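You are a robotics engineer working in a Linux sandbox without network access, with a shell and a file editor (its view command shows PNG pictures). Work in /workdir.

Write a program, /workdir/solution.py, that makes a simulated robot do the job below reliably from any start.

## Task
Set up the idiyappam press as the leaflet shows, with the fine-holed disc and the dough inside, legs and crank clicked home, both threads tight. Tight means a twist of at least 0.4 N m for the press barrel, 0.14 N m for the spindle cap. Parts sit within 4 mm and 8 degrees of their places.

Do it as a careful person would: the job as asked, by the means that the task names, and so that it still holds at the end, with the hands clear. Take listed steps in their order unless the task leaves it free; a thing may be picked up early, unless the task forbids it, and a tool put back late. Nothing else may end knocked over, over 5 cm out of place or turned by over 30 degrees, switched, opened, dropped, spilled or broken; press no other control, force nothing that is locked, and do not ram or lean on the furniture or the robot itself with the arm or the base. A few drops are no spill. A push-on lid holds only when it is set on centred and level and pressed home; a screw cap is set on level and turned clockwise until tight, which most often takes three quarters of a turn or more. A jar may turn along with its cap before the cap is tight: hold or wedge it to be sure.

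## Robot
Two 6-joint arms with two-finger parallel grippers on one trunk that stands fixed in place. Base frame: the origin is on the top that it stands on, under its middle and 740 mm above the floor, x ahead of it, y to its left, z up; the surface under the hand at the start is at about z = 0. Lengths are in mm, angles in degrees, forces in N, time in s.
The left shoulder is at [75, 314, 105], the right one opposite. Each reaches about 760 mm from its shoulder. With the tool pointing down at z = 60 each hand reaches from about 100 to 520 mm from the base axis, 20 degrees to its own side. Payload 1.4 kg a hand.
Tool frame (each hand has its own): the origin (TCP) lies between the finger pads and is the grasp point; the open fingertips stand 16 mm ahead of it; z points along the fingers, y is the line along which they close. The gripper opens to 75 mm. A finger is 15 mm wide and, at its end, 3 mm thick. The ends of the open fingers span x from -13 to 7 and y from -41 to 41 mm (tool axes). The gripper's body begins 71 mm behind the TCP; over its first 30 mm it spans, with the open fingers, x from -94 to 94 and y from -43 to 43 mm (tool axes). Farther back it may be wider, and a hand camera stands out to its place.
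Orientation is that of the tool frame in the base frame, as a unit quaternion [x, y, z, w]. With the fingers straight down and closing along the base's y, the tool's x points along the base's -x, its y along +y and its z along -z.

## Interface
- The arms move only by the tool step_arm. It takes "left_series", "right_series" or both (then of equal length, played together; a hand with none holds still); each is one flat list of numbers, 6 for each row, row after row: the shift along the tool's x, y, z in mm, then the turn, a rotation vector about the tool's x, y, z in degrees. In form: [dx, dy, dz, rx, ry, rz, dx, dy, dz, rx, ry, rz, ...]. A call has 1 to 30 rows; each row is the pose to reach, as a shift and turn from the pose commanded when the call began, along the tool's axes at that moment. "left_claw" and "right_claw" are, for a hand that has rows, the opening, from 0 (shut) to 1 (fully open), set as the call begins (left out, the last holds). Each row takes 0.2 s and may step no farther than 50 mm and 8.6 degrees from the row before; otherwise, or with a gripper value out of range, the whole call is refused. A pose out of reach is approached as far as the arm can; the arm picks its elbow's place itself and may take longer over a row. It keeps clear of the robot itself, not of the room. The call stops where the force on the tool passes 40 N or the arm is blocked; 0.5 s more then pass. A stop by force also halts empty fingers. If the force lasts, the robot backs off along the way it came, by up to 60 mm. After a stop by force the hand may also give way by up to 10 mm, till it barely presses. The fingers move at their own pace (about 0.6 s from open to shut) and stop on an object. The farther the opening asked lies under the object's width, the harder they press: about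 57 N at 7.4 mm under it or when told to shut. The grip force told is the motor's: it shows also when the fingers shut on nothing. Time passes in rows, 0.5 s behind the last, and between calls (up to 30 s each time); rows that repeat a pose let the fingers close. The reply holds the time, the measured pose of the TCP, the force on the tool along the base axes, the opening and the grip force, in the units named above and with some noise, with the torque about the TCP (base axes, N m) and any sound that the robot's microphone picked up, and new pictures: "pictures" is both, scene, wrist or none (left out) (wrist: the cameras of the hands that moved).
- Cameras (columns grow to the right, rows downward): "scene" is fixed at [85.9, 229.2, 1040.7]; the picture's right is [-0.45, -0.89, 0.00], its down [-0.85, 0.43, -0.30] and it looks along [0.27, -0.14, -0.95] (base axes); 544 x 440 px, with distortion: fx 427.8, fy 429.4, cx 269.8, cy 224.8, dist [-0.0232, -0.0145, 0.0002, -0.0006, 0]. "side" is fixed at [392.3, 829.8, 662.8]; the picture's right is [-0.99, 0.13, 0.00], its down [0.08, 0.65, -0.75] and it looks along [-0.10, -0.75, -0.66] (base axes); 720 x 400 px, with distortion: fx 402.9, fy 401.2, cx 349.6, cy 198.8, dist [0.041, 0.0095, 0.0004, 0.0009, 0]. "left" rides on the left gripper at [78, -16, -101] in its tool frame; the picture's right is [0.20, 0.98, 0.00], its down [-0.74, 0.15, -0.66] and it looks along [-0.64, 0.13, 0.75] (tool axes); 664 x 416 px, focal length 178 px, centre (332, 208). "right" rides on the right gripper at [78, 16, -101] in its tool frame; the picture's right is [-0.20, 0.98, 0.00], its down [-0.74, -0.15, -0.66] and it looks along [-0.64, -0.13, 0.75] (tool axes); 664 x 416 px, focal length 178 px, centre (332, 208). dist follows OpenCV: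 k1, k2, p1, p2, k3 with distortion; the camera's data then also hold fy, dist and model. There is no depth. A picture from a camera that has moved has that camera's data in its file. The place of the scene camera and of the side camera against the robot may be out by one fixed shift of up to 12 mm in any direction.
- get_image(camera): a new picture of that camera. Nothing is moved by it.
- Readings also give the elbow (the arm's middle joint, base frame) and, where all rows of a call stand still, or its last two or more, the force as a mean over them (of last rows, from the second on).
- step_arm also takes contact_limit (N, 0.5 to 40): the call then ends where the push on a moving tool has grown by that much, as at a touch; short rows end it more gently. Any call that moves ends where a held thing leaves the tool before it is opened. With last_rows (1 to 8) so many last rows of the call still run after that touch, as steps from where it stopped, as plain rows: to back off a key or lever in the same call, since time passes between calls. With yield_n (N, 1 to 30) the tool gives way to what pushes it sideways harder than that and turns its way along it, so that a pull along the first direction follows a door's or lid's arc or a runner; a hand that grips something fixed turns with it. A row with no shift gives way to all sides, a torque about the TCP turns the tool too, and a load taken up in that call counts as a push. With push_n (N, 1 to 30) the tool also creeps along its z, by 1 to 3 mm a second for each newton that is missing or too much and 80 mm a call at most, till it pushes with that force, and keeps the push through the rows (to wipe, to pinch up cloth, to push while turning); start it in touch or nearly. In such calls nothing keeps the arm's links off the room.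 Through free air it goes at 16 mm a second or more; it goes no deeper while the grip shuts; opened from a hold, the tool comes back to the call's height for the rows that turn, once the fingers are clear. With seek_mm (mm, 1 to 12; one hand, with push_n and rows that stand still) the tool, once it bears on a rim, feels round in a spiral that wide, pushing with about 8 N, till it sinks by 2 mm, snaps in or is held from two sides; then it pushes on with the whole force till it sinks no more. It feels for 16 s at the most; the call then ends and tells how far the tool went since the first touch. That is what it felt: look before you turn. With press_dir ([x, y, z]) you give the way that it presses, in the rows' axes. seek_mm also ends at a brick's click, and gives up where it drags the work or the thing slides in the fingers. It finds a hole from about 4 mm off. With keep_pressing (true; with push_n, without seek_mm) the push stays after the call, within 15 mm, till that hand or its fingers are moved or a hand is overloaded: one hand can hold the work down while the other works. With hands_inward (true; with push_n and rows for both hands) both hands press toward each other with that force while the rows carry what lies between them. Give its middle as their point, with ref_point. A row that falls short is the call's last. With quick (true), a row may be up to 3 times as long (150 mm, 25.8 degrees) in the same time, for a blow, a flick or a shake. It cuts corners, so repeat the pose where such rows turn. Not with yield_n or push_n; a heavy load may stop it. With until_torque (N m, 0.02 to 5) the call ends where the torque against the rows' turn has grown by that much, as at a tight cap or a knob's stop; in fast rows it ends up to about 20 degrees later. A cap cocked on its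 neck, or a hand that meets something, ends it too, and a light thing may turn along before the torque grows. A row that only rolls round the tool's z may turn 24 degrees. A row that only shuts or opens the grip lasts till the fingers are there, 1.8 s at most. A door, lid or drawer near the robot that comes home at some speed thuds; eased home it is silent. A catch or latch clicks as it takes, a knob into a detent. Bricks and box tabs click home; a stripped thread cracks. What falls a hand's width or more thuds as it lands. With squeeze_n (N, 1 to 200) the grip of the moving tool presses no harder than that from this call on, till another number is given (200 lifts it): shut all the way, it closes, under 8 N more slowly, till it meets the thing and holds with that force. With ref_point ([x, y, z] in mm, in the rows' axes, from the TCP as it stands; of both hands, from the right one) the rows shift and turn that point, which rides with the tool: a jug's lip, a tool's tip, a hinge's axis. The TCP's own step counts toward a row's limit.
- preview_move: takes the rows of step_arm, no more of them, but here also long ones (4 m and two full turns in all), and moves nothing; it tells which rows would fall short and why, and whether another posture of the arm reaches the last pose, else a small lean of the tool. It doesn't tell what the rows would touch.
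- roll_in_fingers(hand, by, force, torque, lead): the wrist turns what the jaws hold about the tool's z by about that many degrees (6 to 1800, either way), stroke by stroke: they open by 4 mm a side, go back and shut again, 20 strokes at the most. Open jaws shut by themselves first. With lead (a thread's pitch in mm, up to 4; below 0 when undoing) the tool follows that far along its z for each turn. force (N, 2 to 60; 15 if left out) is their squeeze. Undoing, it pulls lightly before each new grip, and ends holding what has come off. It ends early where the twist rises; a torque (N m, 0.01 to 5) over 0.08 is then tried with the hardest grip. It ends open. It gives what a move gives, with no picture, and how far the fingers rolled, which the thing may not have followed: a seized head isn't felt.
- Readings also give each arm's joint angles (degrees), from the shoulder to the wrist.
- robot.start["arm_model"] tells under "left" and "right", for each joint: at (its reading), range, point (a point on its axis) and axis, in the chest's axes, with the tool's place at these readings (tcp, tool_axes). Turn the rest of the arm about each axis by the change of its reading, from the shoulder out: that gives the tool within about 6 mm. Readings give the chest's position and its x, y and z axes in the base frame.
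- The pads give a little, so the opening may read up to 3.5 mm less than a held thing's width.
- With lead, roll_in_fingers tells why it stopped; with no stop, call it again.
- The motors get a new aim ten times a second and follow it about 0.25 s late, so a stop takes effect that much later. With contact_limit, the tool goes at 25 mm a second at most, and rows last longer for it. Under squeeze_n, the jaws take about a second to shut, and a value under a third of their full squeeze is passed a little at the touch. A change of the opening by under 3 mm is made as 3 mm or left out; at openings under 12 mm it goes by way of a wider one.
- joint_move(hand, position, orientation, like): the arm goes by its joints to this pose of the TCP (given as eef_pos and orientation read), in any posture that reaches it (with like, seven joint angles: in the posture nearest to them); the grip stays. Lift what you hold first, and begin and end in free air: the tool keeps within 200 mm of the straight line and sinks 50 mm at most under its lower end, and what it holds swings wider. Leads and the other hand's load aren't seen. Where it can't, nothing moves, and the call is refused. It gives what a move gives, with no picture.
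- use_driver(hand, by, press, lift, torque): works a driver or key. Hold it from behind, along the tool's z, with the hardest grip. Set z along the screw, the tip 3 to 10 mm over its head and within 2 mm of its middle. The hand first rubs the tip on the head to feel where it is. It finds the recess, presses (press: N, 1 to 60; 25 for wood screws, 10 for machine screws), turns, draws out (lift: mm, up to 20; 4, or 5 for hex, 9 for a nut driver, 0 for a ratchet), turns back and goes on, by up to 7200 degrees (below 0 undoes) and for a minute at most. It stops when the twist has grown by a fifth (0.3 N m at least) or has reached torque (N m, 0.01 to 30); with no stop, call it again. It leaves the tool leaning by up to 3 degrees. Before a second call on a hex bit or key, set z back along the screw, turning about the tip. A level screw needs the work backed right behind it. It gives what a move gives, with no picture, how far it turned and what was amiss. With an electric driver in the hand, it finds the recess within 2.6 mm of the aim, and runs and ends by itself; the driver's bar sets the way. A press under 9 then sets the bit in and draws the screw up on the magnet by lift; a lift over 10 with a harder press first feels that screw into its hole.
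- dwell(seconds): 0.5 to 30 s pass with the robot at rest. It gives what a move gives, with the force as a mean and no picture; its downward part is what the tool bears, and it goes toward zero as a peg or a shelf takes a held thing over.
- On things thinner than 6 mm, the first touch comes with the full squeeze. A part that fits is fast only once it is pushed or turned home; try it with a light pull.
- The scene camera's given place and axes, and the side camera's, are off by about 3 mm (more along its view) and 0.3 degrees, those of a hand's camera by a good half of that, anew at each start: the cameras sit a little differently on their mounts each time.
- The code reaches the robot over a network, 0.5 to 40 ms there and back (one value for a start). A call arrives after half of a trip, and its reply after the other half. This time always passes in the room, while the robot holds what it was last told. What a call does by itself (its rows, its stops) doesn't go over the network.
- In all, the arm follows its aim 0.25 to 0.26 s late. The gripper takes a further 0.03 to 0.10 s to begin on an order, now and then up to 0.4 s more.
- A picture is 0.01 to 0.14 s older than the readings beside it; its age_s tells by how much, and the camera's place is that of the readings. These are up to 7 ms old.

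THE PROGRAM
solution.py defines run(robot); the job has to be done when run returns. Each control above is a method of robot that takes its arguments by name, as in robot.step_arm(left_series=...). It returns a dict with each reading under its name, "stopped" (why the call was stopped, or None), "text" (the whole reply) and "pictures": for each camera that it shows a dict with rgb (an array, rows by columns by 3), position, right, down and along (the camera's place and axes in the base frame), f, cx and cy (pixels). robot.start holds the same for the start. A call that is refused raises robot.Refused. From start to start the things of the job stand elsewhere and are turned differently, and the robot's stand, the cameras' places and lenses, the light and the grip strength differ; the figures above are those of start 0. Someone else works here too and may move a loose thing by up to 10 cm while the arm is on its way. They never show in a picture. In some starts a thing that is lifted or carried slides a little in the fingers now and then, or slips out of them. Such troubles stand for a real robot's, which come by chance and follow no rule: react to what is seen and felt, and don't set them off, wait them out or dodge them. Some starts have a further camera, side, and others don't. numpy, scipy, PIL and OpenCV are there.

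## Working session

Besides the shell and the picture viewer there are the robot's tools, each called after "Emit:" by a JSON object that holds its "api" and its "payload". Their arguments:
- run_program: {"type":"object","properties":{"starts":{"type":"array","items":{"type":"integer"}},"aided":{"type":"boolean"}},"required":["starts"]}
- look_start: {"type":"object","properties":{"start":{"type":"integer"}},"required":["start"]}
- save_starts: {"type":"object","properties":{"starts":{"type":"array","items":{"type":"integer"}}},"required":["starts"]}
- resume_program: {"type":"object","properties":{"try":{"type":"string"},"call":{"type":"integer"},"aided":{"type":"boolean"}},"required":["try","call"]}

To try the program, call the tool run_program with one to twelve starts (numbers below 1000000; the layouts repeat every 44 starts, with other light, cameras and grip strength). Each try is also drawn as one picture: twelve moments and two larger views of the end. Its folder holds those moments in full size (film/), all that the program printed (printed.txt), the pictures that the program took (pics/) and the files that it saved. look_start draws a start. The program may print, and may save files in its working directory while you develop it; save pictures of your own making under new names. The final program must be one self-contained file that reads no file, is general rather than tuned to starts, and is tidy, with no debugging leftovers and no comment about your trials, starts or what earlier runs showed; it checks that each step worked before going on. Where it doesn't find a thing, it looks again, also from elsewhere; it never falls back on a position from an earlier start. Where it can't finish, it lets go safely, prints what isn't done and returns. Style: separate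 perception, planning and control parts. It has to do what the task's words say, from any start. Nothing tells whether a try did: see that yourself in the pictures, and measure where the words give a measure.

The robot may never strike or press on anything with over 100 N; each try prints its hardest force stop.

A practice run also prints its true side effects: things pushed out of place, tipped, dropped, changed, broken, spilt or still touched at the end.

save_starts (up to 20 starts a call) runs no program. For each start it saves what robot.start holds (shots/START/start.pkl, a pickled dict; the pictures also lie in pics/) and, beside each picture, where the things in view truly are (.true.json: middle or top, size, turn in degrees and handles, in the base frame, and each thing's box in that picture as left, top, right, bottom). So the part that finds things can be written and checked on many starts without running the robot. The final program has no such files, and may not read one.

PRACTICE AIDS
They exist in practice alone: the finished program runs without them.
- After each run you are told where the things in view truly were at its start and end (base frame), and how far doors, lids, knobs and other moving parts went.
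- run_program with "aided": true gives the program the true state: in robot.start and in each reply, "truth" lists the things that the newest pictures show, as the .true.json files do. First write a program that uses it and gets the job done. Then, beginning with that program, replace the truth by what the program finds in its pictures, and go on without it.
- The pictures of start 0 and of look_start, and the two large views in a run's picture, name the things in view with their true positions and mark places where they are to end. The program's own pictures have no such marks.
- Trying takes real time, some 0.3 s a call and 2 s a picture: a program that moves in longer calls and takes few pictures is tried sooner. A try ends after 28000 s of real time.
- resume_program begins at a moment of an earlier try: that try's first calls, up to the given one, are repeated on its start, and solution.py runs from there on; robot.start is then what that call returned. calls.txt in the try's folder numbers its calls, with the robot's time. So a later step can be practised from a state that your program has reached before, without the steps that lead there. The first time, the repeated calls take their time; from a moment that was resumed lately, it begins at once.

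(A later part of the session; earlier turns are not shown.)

View /workdir/tmp/a.png

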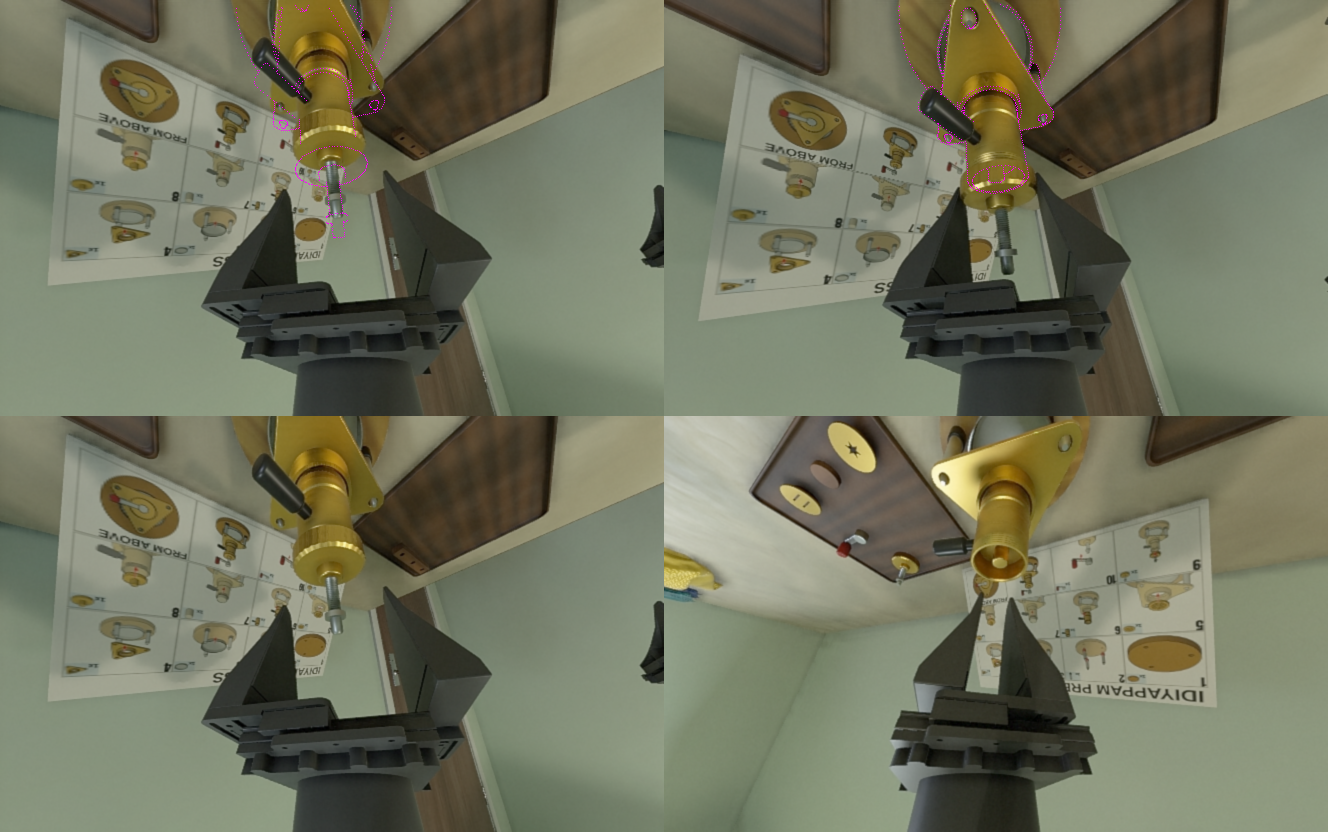

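```bash
cd /workdir && ls src tools dev && wc -l src/* && cat src/s00_head.py src/s10_geom.py src/s20_models.py
```

```text
dev:
__pycache__
base0.py
base1.py
base2.py
core.py
drop.py
e1.py
kin.py
lab.py
wrap.py

src:
s00_head.py
s10_geom.py
s20_models.py
s30_vision.py
s40_search.py
s50_bench.py
s60_plan.py
s70_control.py
s80_job.py

tools:
__pycache__
build.py
crop.py
dv.py
ed.py
kinfit.py
ortho.py
plot.py
pv.py
rec.py
sfm.py
shapefit.py
truth.py
tw.sh
   15 src/s00_head.py
  150 src/s10_geom.py
  310 src/s20_models.py
  328 src/s30_vision.py
  159 src/s40_search.py
  251 src/s50_bench.py
  291 src/s60_plan.py
  231 src/s70_control.py
  329 src/s80_job.py
 2064 total
"""Sets up an idiyappam press with a two-armed robot, following the leaflet.

Lengths are in mm, angles in degrees, forces in N; poses are 4x4 matrices in the base frame.
The file is laid out as geometry, models of the things, perception, planning, control, the job.
"""
import collections
import contextlib
import functools
import itertools
from dataclasses import dataclass, field, replace

import cv2
import numpy as np
from scipy.spatial import ConvexHull
from scipy.spatial.transform import Rotation
# ======================================================================================
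# Geometry and kinematics
# ======================================================================================

UP = np.array([0.0, 0.0, 1.0])


def rot(vector):
    """Rotation matrix of a rotation vector given in degrees."""
    return cv2.Rodrigues(np.radians(np.asarray(vector, float)))[0]


def rotvec(matrix):
    return Rotation.from_matrix(matrix[:3, :3]).as_rotvec(degrees=True)


def pose(place=(0, 0, 0), turn=None):
    matrix = np.eye(4)
    matrix[:3, 3] = place
    if turn is not None:
        matrix[:3, :3] = turn
    return matrix


def upright(place, yaw=0.0):
    return pose(place, rot([0, 0, yaw]))


def inverse(matrix):
    return pose(-matrix[:3, :3].T @ matrix[:3, 3], matrix[:3, :3].T)


def apply(matrix, points):
    return np.asarray(points, float) @ matrix[:3, :3].T + matrix[:3, 3]


def shifted(matrix, shift):
    return pose(shift) @ matrix


def turn_about(pivot, vector):
    """The motion that turns space about a point."""
    turn = rot(vector)
    return pose(pivot - turn @ pivot, turn)


def yaw_of(matrix):
    return np.degrees(np.arctan2(matrix[1, 0] - matrix[0, 1], matrix[0, 0] + matrix[1, 1]))


def lean_of(matrix):
    return np.degrees(np.arccos(np.clip(matrix[2, 2], -1, 1)))


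def bearing(vector):
    return np.degrees(np.arctan2(vector[1], vector[0]))


def polar(radius, angle, z=0.0):
    return np.array([radius * np.cos(np.radians(angle)), radius * np.sin(np.radians(angle)), z])


def wrap(angle, period=360.0):
    return (angle + period / 2) % period - period / 2


def norm(vector):
    return np.linalg.norm(vector, axis=-1)


def tool_turn(heading, tilt):
    """Fingers closing level, leaning from straight down toward the heading by the tilt."""
    return rot([0, 0, heading]) @ rot([0, 180 - tilt, 0])


def heading_of(tool):
    return bearing(tool[:3, 1]) - 90


def tilt_of(tool):
    return bearing((-tool[2, 2], -tool[2, 0]))


class Kinematics:
    """One arm: base yaw, three parallel pitch joints, wrist yaw and wrist roll."""

    SHOULDER, UPPER_ARM, FOREARM, WRIST = (20, 0, 0), (0, 0, 264), (245, 0, 60), (74, 0, 0)
    TCP = np.array([44.0, 0.0, 166.3])
    FLANGE = rot([0, 90, 0])
    LOW = np.array([-148.0, -88, -66, -88, -88, -118])
    HIGH = np.array([148.0, 118, 85, 88, 88, 118])
    MASSES = (1.4, 1.0, 0.45, 0.35, 0.7)

    def __init__(self, base):
        self.base = np.asarray(base, float)

    def chain(self, q):
        """Points on the joints' axes, the axes, and the tool's pose."""
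        points, axes = [self.base], [UP]
        turn, place = rot([0, 0, q[0]]), self.base
        for link, angle in zip((self.SHOULDER, self.UPPER_ARM, self.FOREARM), q[1:4]):
            place = place + turn @ link
            points.append(place)
            axes.append(turn[:, 1])
            turn = turn @ rot([0, angle, 0])
        place = place + turn @ self.WRIST
        points += [place, place]
        axes.append(-turn[:, 2])
        turn = turn @ rot([0, 0, -q[4]])
        axes.append(turn[:, 0])
        turn = turn @ rot([q[5], 0, 0]) @ self.FLANGE
        return np.array(points), np.array(axes), pose(place + turn @ self.TCP, turn)

    def tool(self, q):
        return self.chain(q)[2]

    def jacobian(self, q, point):
        """Shift (mm) of a point on the tool and turn (degrees) for a degree of each joint."""
        points, axes, _ = self.chain(q)
        return np.vstack([np.radians(np.cross(axes, point - points).T), axes.T])

    def joints(self, tool):
        """Joint angles for a pose; beyond reach the elbow comes out straight, past its limit."""
        wrist = apply(tool, -self.TCP) - self.base
        yaw = bearing(wrist)
        hand = rot([0, 0, -yaw]) @ tool[:3, :3] @ self.FLANGE.T
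        pitch = np.arctan2(-hand[2, 0], hand[0, 0])
        out = np.hypot(*wrist[:2]) - self.SHOULDER[0] - self.WRIST[0] * np.cos(pitch)
        up = wrist[2] + self.WRIST[0] * np.sin(pitch)
        upper, fore, span = self.UPPER_ARM[2], norm(self.FOREARM), np.hypot(out, up)
        bend = np.arccos(np.clip((upper ** 2 + span ** 2 - fore ** 2) / (2 * upper * span), -1, 1))
        shoulder = np.pi / 2 - np.arctan2(up, out) - bend
        forearm = (np.arctan2(self.FOREARM[2], self.FOREARM[0])
                   - np.arctan2(up - upper * np.cos(shoulder), out - upper * np.sin(shoulder)))
        return np.r_[yaw, np.degrees([shoulder, forearm - shoulder, pitch - forearm,
                                      -np.arcsin(np.clip(hand[1, 0], -1, 1)),
                                      np.arctan2(-hand[1, 2], hand[1, 1])])]

    def margin(self, q):
        """Degrees to the nearest joint limit."""
        return min((q - self.LOW).min(), (self.HIGH - q).min())

    def gravity(self, q, load=0.0):
        """Torques (N m) that the arm's weight, and a load (kg) at the TCP, put on the joints."""
        points, axes, tool = self.chain(q)
        centres = [*(points[1:4] + points[2:5]) / 2, points[4], apply(tool, (-35, 0, -85))]
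        weights = [*zip(range(1, 6), self.MASSES, centres), (5, load, tool[:3, 3])]
        lever = np.cross(UP, axes)
        return np.array([sum(-9.81e-3 * mass * (centre - points[j]) @ lever[j]
                             for link, mass, centre in weights if link >= j) for j in range(6)])
# ======================================================================================
# Models of the things: convex solids in each thing's own frame, z up from its foot
# ======================================================================================

LEG_CIRCLE = 62.0
LEG_SPOTS = [polar(LEG_CIRCLE, angle) for angle in (90, 210, 330)]


class Hull:
    """A convex solid that hides what lies behind it and stands in the way."""

    def __init__(self, corners, grown=0.0):
        self.corners = np.asarray(corners, float)
        self.planes = np.unique(ConvexHull(self.corners).equations.round(3), axis=0)
        self.planes[:, 3] -= grown
        self.centre = (self.corners.min(0) + self.corners.max(0)) / 2
        self.radius = norm(self.corners - self.centre).max() + max(grown, 0.0)

    def hides(self, eye, points):
        rays = points - eye
        along = ((self.centre - eye) @ rays.T / (rays ** 2).sum(1)).clip(0, 1)
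        hidden = norm(eye + along[:, None] * rays - self.centre) < self.radius
        if hidden.any():
            slope = rays[hidden] @ self.planes[:, :3].T
            slope[slope == 0] = 1e-9
            cut = -(self.planes[:, :3] @ eye + self.planes[:, 3]) / slope
            enter = np.where(slope < 0, cut, 0).max(1)
            hidden[hidden] = enter < np.where(slope > 0, cut, 1).min(1).clip(max=1)
        return hidden

    def distance(self, points):
        """How far the points lie outside at the least; below zero inside."""
        return (points @ self.planes[:, :3].T + self.planes[:, 3]).max(-1)


class Cup(Hull):
    """A round solid with a bore, into which one can look from above."""

    def __init__(self, corners, grown, bore):
        super().__init__(corners, grown)
        self.bore, self.top = bore, self.corners[:, 2].max()

    def hides(self, eye, points):
        share = (eye[2] - self.top) / np.maximum(eye[2] - points[:, 2:], 1e-6)
        through = ((norm((eye + share * (points - eye))[:, :2]) < self.bore - 0.5)
                   & (norm(points[:, :2]) < self.bore) & (eye[2] > self.top))
        return super().hides(eye, points) & ~through


class Prism:
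    """A convex polygon (or a single point) rounded by a radius and drawn up from z0 to z1."""

    def __init__(self, radius, z0, z1, colour=None, corners=((0, 0),), foot_radius=None,
                 frame=np.eye(4), edges="top foot sides", bore=None):
        self.radius, self.z0, self.z1, self.colour = radius, z0, z1, colour
        self.foot_radius = foot_radius or radius
        self.frame, self.edges = frame, edges
        self.corners = np.array([(x, y, 0.0) for x, y, *_ in corners])
        core, normal = self.outline(max(radius / 4, 1.0), straights=False)
        rims = apply(frame, np.vstack(self.rims(core, normal)))
        self.hull = Cup(rims, -0.4, bore) if bore else Hull(rims, -0.4)
        self.skin = self.skin_points(6.0, bore)

    def outline(self, step, straights=True):
        """Core points and outward normals round the outline, counterclockwise."""
        count, core, angles = len(self.corners), [], []
        for i, corner in enumerate(self.corners):
            ahead = self.corners[(i + 1) % count] - corner
            first = bearing(corner - self.corners[i - 1]) - 90
            sweep = (bearing(ahead) - 90 - first) % 360 or 360
            steps = max(int(np.radians(sweep) * self.radius / step), int(sweep / 24), 2)
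            core += [corner] * steps
            angles += list(first + sweep * np.arange(steps) / steps)
            steps = int(np.ceil(norm(ahead) / step)) if straights else int(count > 1)
            core += [corner + ahead * k / steps for k in range(steps)]
            angles += [first + sweep] * steps
        angles = np.radians(angles)
        return np.array(core), np.c_[np.cos(angles), np.sin(angles), 0 * angles]

    def rims(self, core, normal):
        return (core + normal * self.foot_radius + UP * self.z0,
                core + normal * self.radius + UP * self.z1)

    def skin_points(self, step, bore):
        """Points over the sides and the top."""
        foot, top = self.rims(*self.outline(step))
        middle = top.mean(0)
        rings = [foot + (top - foot) * share
                 for share in np.linspace(0, 1, 2 + int((self.z1 - self.z0) / step))]
        shares = [bore / self.radius] if bore else np.arange(0, 1, 2 * step / norm(top - middle).max())
        rings += [middle + (top[::2] - middle) * share for share in shares]
        return apply(self.frame, np.vstack(rings))

    def contour(self, eye, step):
        """Points and tangents of the outline as seen from an eye."""
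        eye = apply(inverse(self.frame), eye)
        core, normal = self.outline(step)
        foot, top = self.rims(core, normal)
        flare = (self.radius - self.foot_radius) / (self.z1 - self.z0)
        facing = ((eye - top) * (normal - flare * UP)).sum(1)
        tangent = np.cross(UP, normal)
        points, tangents = [np.zeros((0, 3))], [np.zeros((0, 3))]
        for name, rim, face_seen in (("top", top, eye[2] > self.z1), ("foot", foot, eye[2] < self.z0)):
            if name in self.edges:
                keep = (facing > 0) != face_seen
                if name == "top" and "crease" in self.edges:
                    keep |= facing > 0
                points.append(rim[keep])
                tangents.append(tangent[keep])
        if "sides" in self.edges:
            count = int((self.z1 - self.z0) / step)
            for i in np.flatnonzero((facing > 0) != (np.roll(facing, 1) > 0)):
                share = facing[i] / (facing[i] - facing[i - 1])
                between = normal[i] + share * (normal[i - 1] - normal[i])
                low, high = self.rims(core[i], between / norm(between))
                points.append(low + np.outer((np.arange(count) + 0.5) / max(count, 1), high - low))
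                tangents.append(np.tile((high - low) / norm(high - low), (count, 1)))
        return apply(self.frame, np.vstack(points)), np.vstack(tangents) @ self.frame[:3, :3].T

    def surface(self, count):
        """Points spread through the solid, which show its colour from any side."""
        core, normal = self.outline(max(self.radius / 3, 1.0))
        pick = np.linspace(0, len(core), count, endpoint=False).astype(int)
        spread = (np.arange(count) * 0.618) % 1
        rise = 0.15 + 0.8 * ((np.arange(count) * 0.382 + 0.3) % 1)
        middle = self.corners.mean(0)
        rim = core[pick] + normal[pick] * self.radius
        points = middle + (rim - middle) * (0.5 + 0.35 * spread[:, None])
        return apply(self.frame, points + np.outer(self.z0 + rise * (self.z1 - self.z0), UP))


@dataclass
class Shape:
    solids: list
    holes: list = field(default_factory=list)      # (x, y, z, radius) of circles seen from above
    period: float = 0.0                            # yaw after which it looks the same; 0 if round

    def contour(self, eye, step):
        """Points and tangents of the outline that an eye sees, and the feature each belongs to."""
        parts = [solid.contour(eye, step) for solid in self.solids]
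        for x, y, z, radius in self.holes:
            if eye[2] > z + 0.1 * np.hypot(eye[0] - x, eye[1] - y):
                count = max(int(2 * np.pi * radius / step), 20)
                angles = np.arange(count) * 2 * np.pi / count
                normal = np.c_[np.cos(angles), np.sin(angles), 0 * angles]
                parts.append((normal * radius + (x, y, z), np.cross(UP, normal)))
        source = np.repeat(np.arange(len(parts)), [len(points) for points, _ in parts])
        points, tangents = (np.vstack(arrays) for arrays in zip(*parts))
        seen = ~np.any([solid.hull.hides(eye, points) for solid in self.solids], axis=0)
        return points[seen], tangents[seen], source[seen]

    def core(self):
        """The part of the shape that is round about the axis of its first round solid."""
        round_ones = [s for s in self.solids if len(s.corners) == 1 and s.frame[2, 2] == 1]
        axis = round_ones[0].corners[0]
        return Shape([solid for solid in round_ones if norm(solid.corners[0] - axis) < 1],
                     [hole for hole in self.holes if norm(hole[:2] - axis[:2]) < 1]), axis


def box_corners(half_x, half_y):
    return [(half_x, half_y), (-half_x, half_y), (-half_x, -half_y), (half_x, -half_y)]


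SHAPES = {
    "tray": Shape([Prism(14.8, 1.8, 10.7, "dark", box_corners(135, 120))], period=180),
    "board": Shape([Prism(81.8, 0.8, 20, "yellow")],
                   [(x, y, 20, 5.2) for x, y, _ in LEG_SPOTS], period=120),
    "leg": Shape([Prism(5, 0, 13.4, edges=""), Prism(9.1, 13.4, 23.5, "black", edges="sides foot"),
                  Prism(6.95, 23.5, 82.7, edges="sides top crease"),
                  Prism(2.4, 82.7, 93.8, foot_radius=4.8, edges="top")]),
    "lying leg": Shape([Prism(4, 0, 13.4, "pale", edges="sides"),
                        Prism(9.1, 13.4, 23.5, "black", edges="top foot sides crease"),
                        Prism(6.95, 23.5, 82.7, "pale", edges="sides"),
                        Prism(2.4, 82.7, 93.8, foot_radius=4.8, edges="top")]),
    "dish": Shape([Prism(49.3, 0, 18.8, "pale", foot_radius=44.5, edges="top crease", bore=48.5)],
                  [(0, 0, 18.9, 47.5)]),
    "bracket": Shape([Prism(12, 0, 4.5, "yellow", LEG_SPOTS, edges="top crease"),
                      Prism(29, 4.5, 21, "yellow", edges="top crease sides", bore=26)],
                     [(x, y, 4.5, 4.8) for x, y, _ in LEG_SPOTS] + [(0, 0, 21, 26)], period=120),
    "disc": Shape([Prism(23.85, 0, 4, "yellow", edges="top crease")]),
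    "barrel": Shape([Prism(24, 0, 78.7, "yellow", edges="top sides", bore=20.7),
                     Prism(7.3, 32, 65.5, "dark", frame=pose((0, 0, 52), rot([0, 90, 0])),
                           edges="top sides")], [(0, 0, 79.2, 20.7)], period=360),
    "dough": Shape([Prism(19.1, 3.5, 51, "pale")]),
    "squeezed dough": Shape([Prism(15.5, 3.5, 51, "pale", [(3.6, 0), (-3.6, 0)])]),
    "piston": Shape([Prism(20, 0, 8.5, "yellow", edges="top crease"),
                     Prism(6.3, 8.5, 23.2, "yellow", edges="top sides")]),
    "cap": Shape([Prism(29, 0, 14, "yellow", edges="top crease"),
                  Prism(10.6, 16, 24, "yellow", edges="foot sides"), Prism(5, 24, 54, edges="sides"),
                  Prism(8, 54, 57.5, edges="top foot"), Prism(4.2, 57.5, 69, edges="top sides")]),
    "crank": Shape([Prism(9.15, 12, 36, "red", [(56, 0)], edges="top sides"),
                    Prism(10.5, 0, 16, "pale", edges="top crease sides"),
                    Prism(5.5, 0, 3, None, [(10, 0), (56, 0)], edges="top")], period=360),
}


@dataclass(eq=False)
class Thing:
    kind: str
    pose: np.ndarray

    @property
    def shape(self):
        return SHAPES["lying leg" if self.kind == "leg" and self.fallen else self.kind]

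    @property
    def place(self):
        return self.pose[:3, 3].copy()

    @property
    def fallen(self):
        return lean_of(self.pose) > 45

    def hulls(self):
        if self.kind == "tray":
            return []
        return [(solid.hull, self.pose) for solid in self.shape.solids]

    def skin(self):
        if self.kind == "tray":
            solid = self.shape.solids[0]
            core, normal = solid.outline(6.0)
            return apply(self.pose, core + normal * (solid.radius - 3) + solid.z1 * UP)
        return apply(self.pose, np.vstack([solid.skin for solid in self.shape.solids]))

    def overlaps(self, other):
        """Whether the two would take up the same room."""
        return any((hull.distance(apply(inverse(frame), b.skin())) < 1).mean() > 0.15
                   for a, b in ((self, other), (other, self)) for hull, frame in a.hulls())


@dataclass(frozen=True)
class Handling:
    """How a part is gripped, and the heights of its foot over the table as it goes in."""

    height: float              # of the tool's tip over the foot
    width: float               # between the shut fingers
    opening: float             # of the fingers as they come
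    parting: float             # of the fingers as they leave
    mass: float                # kg
    entry: float               # where it first meets the press
    let_go: float              # where the fingers part
    home: float                # where it ends
    push: float = 0.0          # the most that it is pushed with
    squeeze: float = 200.0
    offset: float = 0.0        # of the grip from the axis
    flare: float = 0.0         # of the wall that is gripped


HANDLING = {
    "leg": Handling(68, 13, 40, 36, 0.10, 20, 7, 7, push=22),
    "dish": Handling(14, 2.0, 25, 14, 0.06, 101, 20, 20, push=3, offset=48, flare=9),
    "bracket": Handling(16, 57.3, 75, 75, 0.40, 101, 90, 90, push=8),
    "disc": Handling(6.5, 45.6, 62, 58, 0.05, 111, 113, 95),
    "barrel": Handling(72, 47, 68, 68, 0.30, 111, 105, 99, push=8),
    "dough": Handling(46, 31.5, 55, 48, 0.07, 179, 145, 99, squeeze=4),
    "piston": Handling(19, 12, 30, 20, 0.13, 179, 164, 153, push=6),
    "cap": Handling(11.5, 57.3, 75, 75, 0.20, 179, 175, 169, push=8),
    "crank": Handling(13, 20.5, 42, 40, 0.06, 239, 227, 227, push=27),
}
CLICKING = ("leg", "crank")
THREADS = {"barrel": dict(twist=0.46, push=18.0), "cap": dict(twist=0.25, push=8.0)}


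@dataclass(frozen=True)
class Fall:
    """How a part lies when it has fallen over, and how it is gripped to be stood up."""

    lean: float                # of its axis from upright
    rights_itself: float       # the lean at which it may be let go
    heights: tuple             # of grips along its axis; the first serves to stand it up
    grip: dict                 # what else differs from its usual handling
    rolls: tuple = (0,)        # about its axis, at which it rests


FALLS = {
    "leg": Fall(92, 0, (68, 50, 34), dict(opening=30, parting=34)),
    "barrel": Fall(90, 6, (72, 32, 14), dict(opening=64), (75, -75)),
    "dough": Fall(90, 10, (34, 20), dict(opening=52, parting=55)),
    "piston": Fall(133, 57, (4,), dict(width=39, opening=54, parting=62)),
    "cap": Fall(114, 30, (9,), dict(opening=72)),
    "crank": Fall(90, 12, (26,), dict(width=18, opening=34, offset=56), (90, -90)),
}


def resting(kind, yaw, lean, roll):
    """The pose of a leaning part that has its middle over the origin and rests at height zero."""
    turn = Rotation.from_euler("ZYZ", (yaw, lean, roll), degrees=True).as_matrix()
    corners = np.vstack([solid.hull.corners for solid in SHAPES[kind].solids]) @ turn.T
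    return pose(-np.r_[(corners.min(0) + corners.max(0))[:2] / 2, corners[:, 2].min()], turn)


def finger_hull(side, grown):
    """A shut finger in the tool frame, on the +y or the -y side."""
    corners = [(7, 16.5, 3), (-8, 16.5, 3), (11, -57, 30), (-62, -35, 20), (-92, -57, 30)]
    return Hull([(x, side * y, z) for x, z, thick in corners for y in (0, thick)], grown)


FINGERS = {(side, grown): finger_hull(side, grown) for side in (1, -1) for grown in (0, 2)}
PALM = [Hull([(x, y, z) for x in (-94, 11) for y in (-48, 48) for z in (-57, -88)], grown=2.0),
        Hull([polar(31, a, z) - (44, 0, 0) for a in range(0, 360, 30) for z in (-88, -215)])]
CAMERA_STALK = Hull([(x, y, z) for x, y, z in itertools.product((-20, 100), (-30, 30), (-84, -128))])
TIP = np.array([-1.0, 0.0, 10.0])          # the point of the tool that is set on a part's axis
TIP_DEPTH = 8.0                            # how far the fingers reach below it


def gripper_hulls(gap, grown=0):
    """The fingers and the palm in the tool frame."""
    return ([(FINGERS[side, grown], pose((0, side * gap / 2, 0))) for side in (1, -1)]
            + [(hull, np.eye(4)) for hull in PALM])
```

```bash
cd /workdir && cat src/s50_bench.py
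```

```text
# ======================================================================================
# Perception: what is known of the table, and keeping it up to date
# ======================================================================================

class Setback(Exception):
    """Something did not go as meant; the step has to be looked at and tried again."""


KIT = {"bracket": (1, 4), "dish": (1, 4), "barrel": (1, 4), "cap": (1, 4), "disc": (3, 14),
       "piston": (1, 4), "dough": (1, 4), "crank": (1, 4), "leg": (3, 7)}    # number, foot height on a tray
HOSTS = {"leg": "board", "dish": "board", "bracket": "board", "disc": "bracket", "barrel": "bracket",
         "dough": "barrel", "piston": "barrel", "cap": "barrel", "crank": "cap"}    # in the leaflet's order
TRAY_FLOOR, BOARD_TOP = 4.0, 20.0
PRESS_PLAY = (1.5, 1.5, 0, 0, 0, 2)    # how far the press may shift and turn between two pictures
FOUND = 0.4                # match over several views from which a thing counts as found
SEEN = 0.3                 # match in one view from which a thing counts as still there
GLIMPSED = 0.17            # the same for a thing that is half hidden
FINE_HOLES = 0.26          # coarseness below which a disc is the fine-holed one


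class Bench:
    """The trays, the press as far as it is built (the board first), and the loose parts."""

    def __init__(self, scene):
        scene.rig.learn_table([scene], grid(WORK_AREA, 20.0))
        quality, board = best_first(standing([scene], "board", grid(WORK_AREA, 4.0), [], 3))[0]
        if quality < FOUND:
            raise Setback("the board is not in sight")
        board.pose = upright(board.place, wrap(yaw_of(board.pose) + 90, 120) - 90)
        self.trays, self.press, self.loose, self.spares = find_trays([scene]), [board], [], []
        self.first_scene, self.doubted = scene, set()
        fit([scene], self.things, [on_table(thing, 5, 2) for thing in self.things], (3, 2), [scene.rig])

    @property
    def board(self):
        return self.press[0]

    @property
    def things(self):
        return self.trays + self.press + self.loose + self.spares

    def fitted(self, kind):
        return [thing for thing in self.press if thing.kind == kind]

    def without(self, *things):
        return [thing for thing in self.things if thing not in things]

    def on_board(self, thing):
        return norm((thing.place - self.board.place)[:2]) < 80

    def extent(self, border):
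        points = np.vstack([thing.skin()[:, :2] for thing in (*self.trays, self.board)])
        return np.array([points.min(0) - border, points.max(0) + border])

    def goal(self, kind):
        """The pose that the next part of a kind is to have; of the legs, the farthest goes first."""
        place = self.fitted(HOSTS[kind])[0].place
        if kind == "leg":
            holes = apply(self.board.pose, LEG_SPOTS)
            place = max((hole for hole in holes
                         if all(norm(leg.place - hole) > LEG_CIRCLE for leg in self.fitted(kind))),
                        key=lambda hole: hole[0])
        return upright((*place[:2], HANDLING[kind].home), yaw_of(self.board.pose) + 13 * (kind == "barrel"))

    def seat_of(self, part):
        """The pose of a part when it has been let go in its place."""
        how = HANDLING[part.kind]
        height = how.let_go if part.kind in THREADS else how.home
        return upright((*self.goal(part.kind)[:2, 3], height), yaw_of(part.pose))

    def seat(self, part):
        part.pose = self.seat_of(part)
        self.loose = [thing for thing in self.loose if thing is not part]
        self.press.append(part)

    # ---- the whole table, from many views ----

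    def calibrate(self, rig, views, scene):
        """Finds a first estimate of an arm's errors from the outlines of the trays and the board."""
        table = grid(WORK_AREA, 20.0)
        rig.learn_table(views, table[sample(scene.map("pale"), scene.project(table)) > 128])
        marks = self.trays + [self.board]
        guesses = np.random.default_rng(0).normal(size=(10, 18)) * rig.spread * 0.7
        for rig.errors in [np.zeros(18), *guesses]:
            for view in views:
                view.jitter[:] = 0
                view.update()
            fit(views, marks, [], (60, 45, 30, 20, 12), [rig], jitter=0.3)
            fit(views, marks, [], (8, 5, 3), [rig], jitter=1.0)
            if np.median([match(views, mark) for mark in marks]) > FOUND + 0.1:
                return
        raise Setback("a hand's pictures do not agree with the scene camera's")

    def find_trays_again(self, views):
        """Searches for the trays anew, unless the views bear both out."""
        if min(match(views, tray, self.things) for tray in self.trays) < FOUND:
            self.trays = find_trays(views)

    def adjust(self, views, reaches, rigs=()):
        """Fits all things, and the errors of some rigs, to all views at once."""
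        freedoms = [on_table(thing, 4, 2) for thing in self.without(*self.press)]
        fit(views, self.things, freedoms + [Freedom(self.press, (4, 4, 0, 0, 0, 2))], reaches, rigs,
            jitter=1.0 if rigs else 2.0)

    def missing(self, kind):
        return KIT[kind][0] - sum(thing.kind == kind for thing in self.things)

    def floors(self, step):
        """Places where a stray part may be: on the table, on the trays, on the board."""
        places = grid(self.extent(100), step)
        for thing, height in zip((*self.trays, self.board), (TRAY_FLOOR, TRAY_FLOOR, BOARD_TOP)):
            hull = thing.shape.solids[0].hull
            local = apply(inverse(thing.pose), places) * (1, 1, 0) + hull.centre * UP
            places[hull.distance(local) < 0, 2] = height
        return [places[places[:, 2] == height] for height in (0, TRAY_FLOOR, BOARD_TOP)]

    def bare_spots(self):
        """Places on the table itself, before and between the trays."""
        spots, (low, high) = self.floors(30.0)[0], self.extent(0)
        return spots[((spots[:, :2] > (WORK_AREA[0, 0], low[1])) & (spots[:, :2] < high)).all(1)]

    def find_kit(self, views, floors=(), doubt=0.0):
        """Searches for the missing parts: as they are laid out and, on some floors, as dropped."""
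        for kind in filter(self.missing, KIT):
            count, trays = self.missing(kind) + 2, grid(self.extent(20), 4.0) + KIT[kind][1] * UP
            found = standing(views, kind, trays, self.things, count)
            found += [(quality - doubt, thing) for places in floors
                      for quality, thing in dropped(views, kind, places, self.things, count)]
            for quality, thing in best_first(found):
                if (quality > FOUND and self.missing(kind)
                        and not any(map(thing.overlaps, self.loose + self.spares))):
                    coarse = kind == "disc" and coarseness(views, thing, self.things) > FINE_HOLES
                    (self.spares if coarse else self.loose).append(thing)

    def take_stock(self, views, scene):
        """Checks everything against new views, and searches for what is no longer where it was."""
        fit(views, self.things, [], (6, 4), jitter=2.0)
        self.find_trays_again(views)
        self.adjust(views, (3, 2))
        if match(views, self.board, self.things) < SEEN:
            found = standing(views, "board", grid(around(self.board.place, 130), 4.0), [], 3)
            self.find_press(views, best_first(found)[0][1].place, range(-180, 180, 10))
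        gone = [thing for thing in self.things if match(views, thing, self.things) < FOUND]
        self.loose = [thing for thing in self.loose if thing not in gone]
        self.spares = [thing for thing in self.spares if thing not in gone]
        floors = self.floors(4.0)
        self.find_kit(views, [changed(self.first_scene, scene, places) for places in floors], 0.08)
        self.find_kit(views, floors, 0.18)
        self.adjust(views, (2, 1.5))

    # ---- close up, from one view ----

    def sight(self, view, subjects, spread, held=()):
        """Refits some things and, by what stands around, the view; tells how well they match."""
        landmarks = [thing for thing in self.without(*subjects, *held)
                     if thing.kind == "tray" or norm((thing.place - view.eye)[:2]) < 300]

        def trial(reaches):
            fit([view], subjects + landmarks, [Freedom(subjects, spread)], reaches, others=held, jitter=3.0)
            return max(match([view], thing, [*self.things, *held]) for thing in subjects)

        return best_fit([view], subjects, trial, ((4, 2.5, 1.5), (8, 5, 3, 1.5)), enough=0.45)

    def sight_part(self, view, part):
        if self.sight(view, [part], (2, 2, 0.3, 0, 0, 3 * (part.fallen or part.shape.period > 0))) < SEEN:
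            raise Setback(f"the {part.kind} is not where it was")

    def sight_press(self, view, held=()):
        if self.sight(view, self.press, PRESS_PLAY, held) < SEEN:
            raise Setback("the press is not where it was")

    def sight_neighbours(self, view, part):
        """Checks that nothing in plain sight near a part has been moved."""
        for thing in set(self.loose + self.spares) - self.doubted - {part}:
            if (norm(thing.place - part.place) < 200 and view.visible(thing.skin(), self.without(thing)).all()
                    and match([view], thing, self.things) < GLIMPSED):
                self.doubted.add(thing)
                raise Setback(f"the {thing.kind} has been moved")

    def find_press(self, views, centre, turns):
        """Fits the press anew about a centre, from several guesses of how far it has turned."""
        def trial(turn):
            motion = upright((*centre[:2], 0), turn) @ pose(-self.board.place * (1, 1, 0))
            for thing in self.press:
                thing.pose = motion @ thing.pose
            fit(views, self.press, [Freedom(self.press, (3, 3, 0, 0, 0, 4))], (6, 4, 2.5))
            return sum(match(views, thing, self.things) for thing in self.press)

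        best_fit(views, self.press, trial, turns)

    def sight_fitted(self, view, part, turns=(0,)):
        """Refits a part that sits in the press, and tells how well it matches."""
        flat = part.kind == "dish"
        spread = (2, 2, 0, 0, 0, 0) if flat else (2, 2, 2, 2, 2, 4 * bool(part.shape.period))
        shifts = [np.zeros(3)] + flat * [polar(4, angle) for angle in range(0, 360, 60)]

        def trial(start):
            part.pose = part.pose @ upright(*start)
            fit([view], [part], [Freedom([part], spread)], (4, 2.5, 1.5), others=self.press)
            return match([view], part, self.press)

        return best_fit([view], [part], trial, itertools.product(shifts, turns))

    def confirm(self, view, part):
        """Checks the part that was seated last; one that has not clicked must show in its place."""
        self.press.remove(part)
        self.sight(view, self.press, PRESS_PLAY, [part])
        seen = Thing(part.kind, self.seat_of(part))
        quality = self.sight_fitted(view, seen)
        off = norm((seen.place - self.seat_of(part)[:3, 3])[:2]) > 2.8
        if quality < (GLIMPSED if part.kind == "dough" else FOUND) and part.kind not in CLICKING:
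            raise Setback(f"the {part.kind} does not show in its place")
        if off and part.kind == "dish":
            self.loose.append(seen)
            raise Setback("the dish sits off its place")
        self.seat(part)
        if quality > SEEN and not off:
            part.pose = upright((*seen.place[:2], part.place[2]), yaw_of(seen.pose))

    def find_inside(self, view, kind):
        """Tells whether a part has fallen into its place; one that has to click is still loose there."""
        part = Thing(kind, self.seat_of(Thing(kind, self.board.pose)))
        turns = np.arange(0, part.shape.period or 1, 15)
        if self.sight_fitted(view, part, turns) < (GLIMPSED if kind == "dough" else FOUND):
            return False
        if kind in CLICKING:
            part.pose = upright(part.place, yaw_of(part.pose))
            self.loose.append(part)
        else:
            self.seat(part)
            self.confirm(view, part)
        return True


def sight_held(view, kind, grip):
    """Fits a part in the fingers as it was taken, and as it may have slid or swung since.

    Gives for either the match and the part's pose in the tool's frame.
    """
    part = Thing("squeezed dough" if kind == "dough" else kind, grip)
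    frame = upright(apply(view.tool, TIP), heading_of(view.tool))
    by_wall = np.array([0.8, 0.4, 0.5, 2.6, 1.5, 1.0]) * bool(HANDLING[kind].offset)

    def refit(sink, swing, spread, reach):
        part.pose = frame @ pose(-sink * UP, rot([0, swing, 0])) @ inverse(frame) @ view.tool @ grip
        fit([view], [part], [Freedom([part], spread + by_wall, frame)], (reach, 2, 1.5))
        return match([view], part), inverse(view.tool) @ part.pose

    slid = [refit(sink, swing, (1.2, 0.3, 1.5, 0.4, 2, 2.5), 4)
            for sink in (1, 4, 7, 11) for swing in (0, -5, 5, -11, 11)]
    return refit(0, 0, (0.6, 0.3, 0.5, 0.4, 1, 0.5), 2.5), max(slid, key=lambda entry: entry[0])
```

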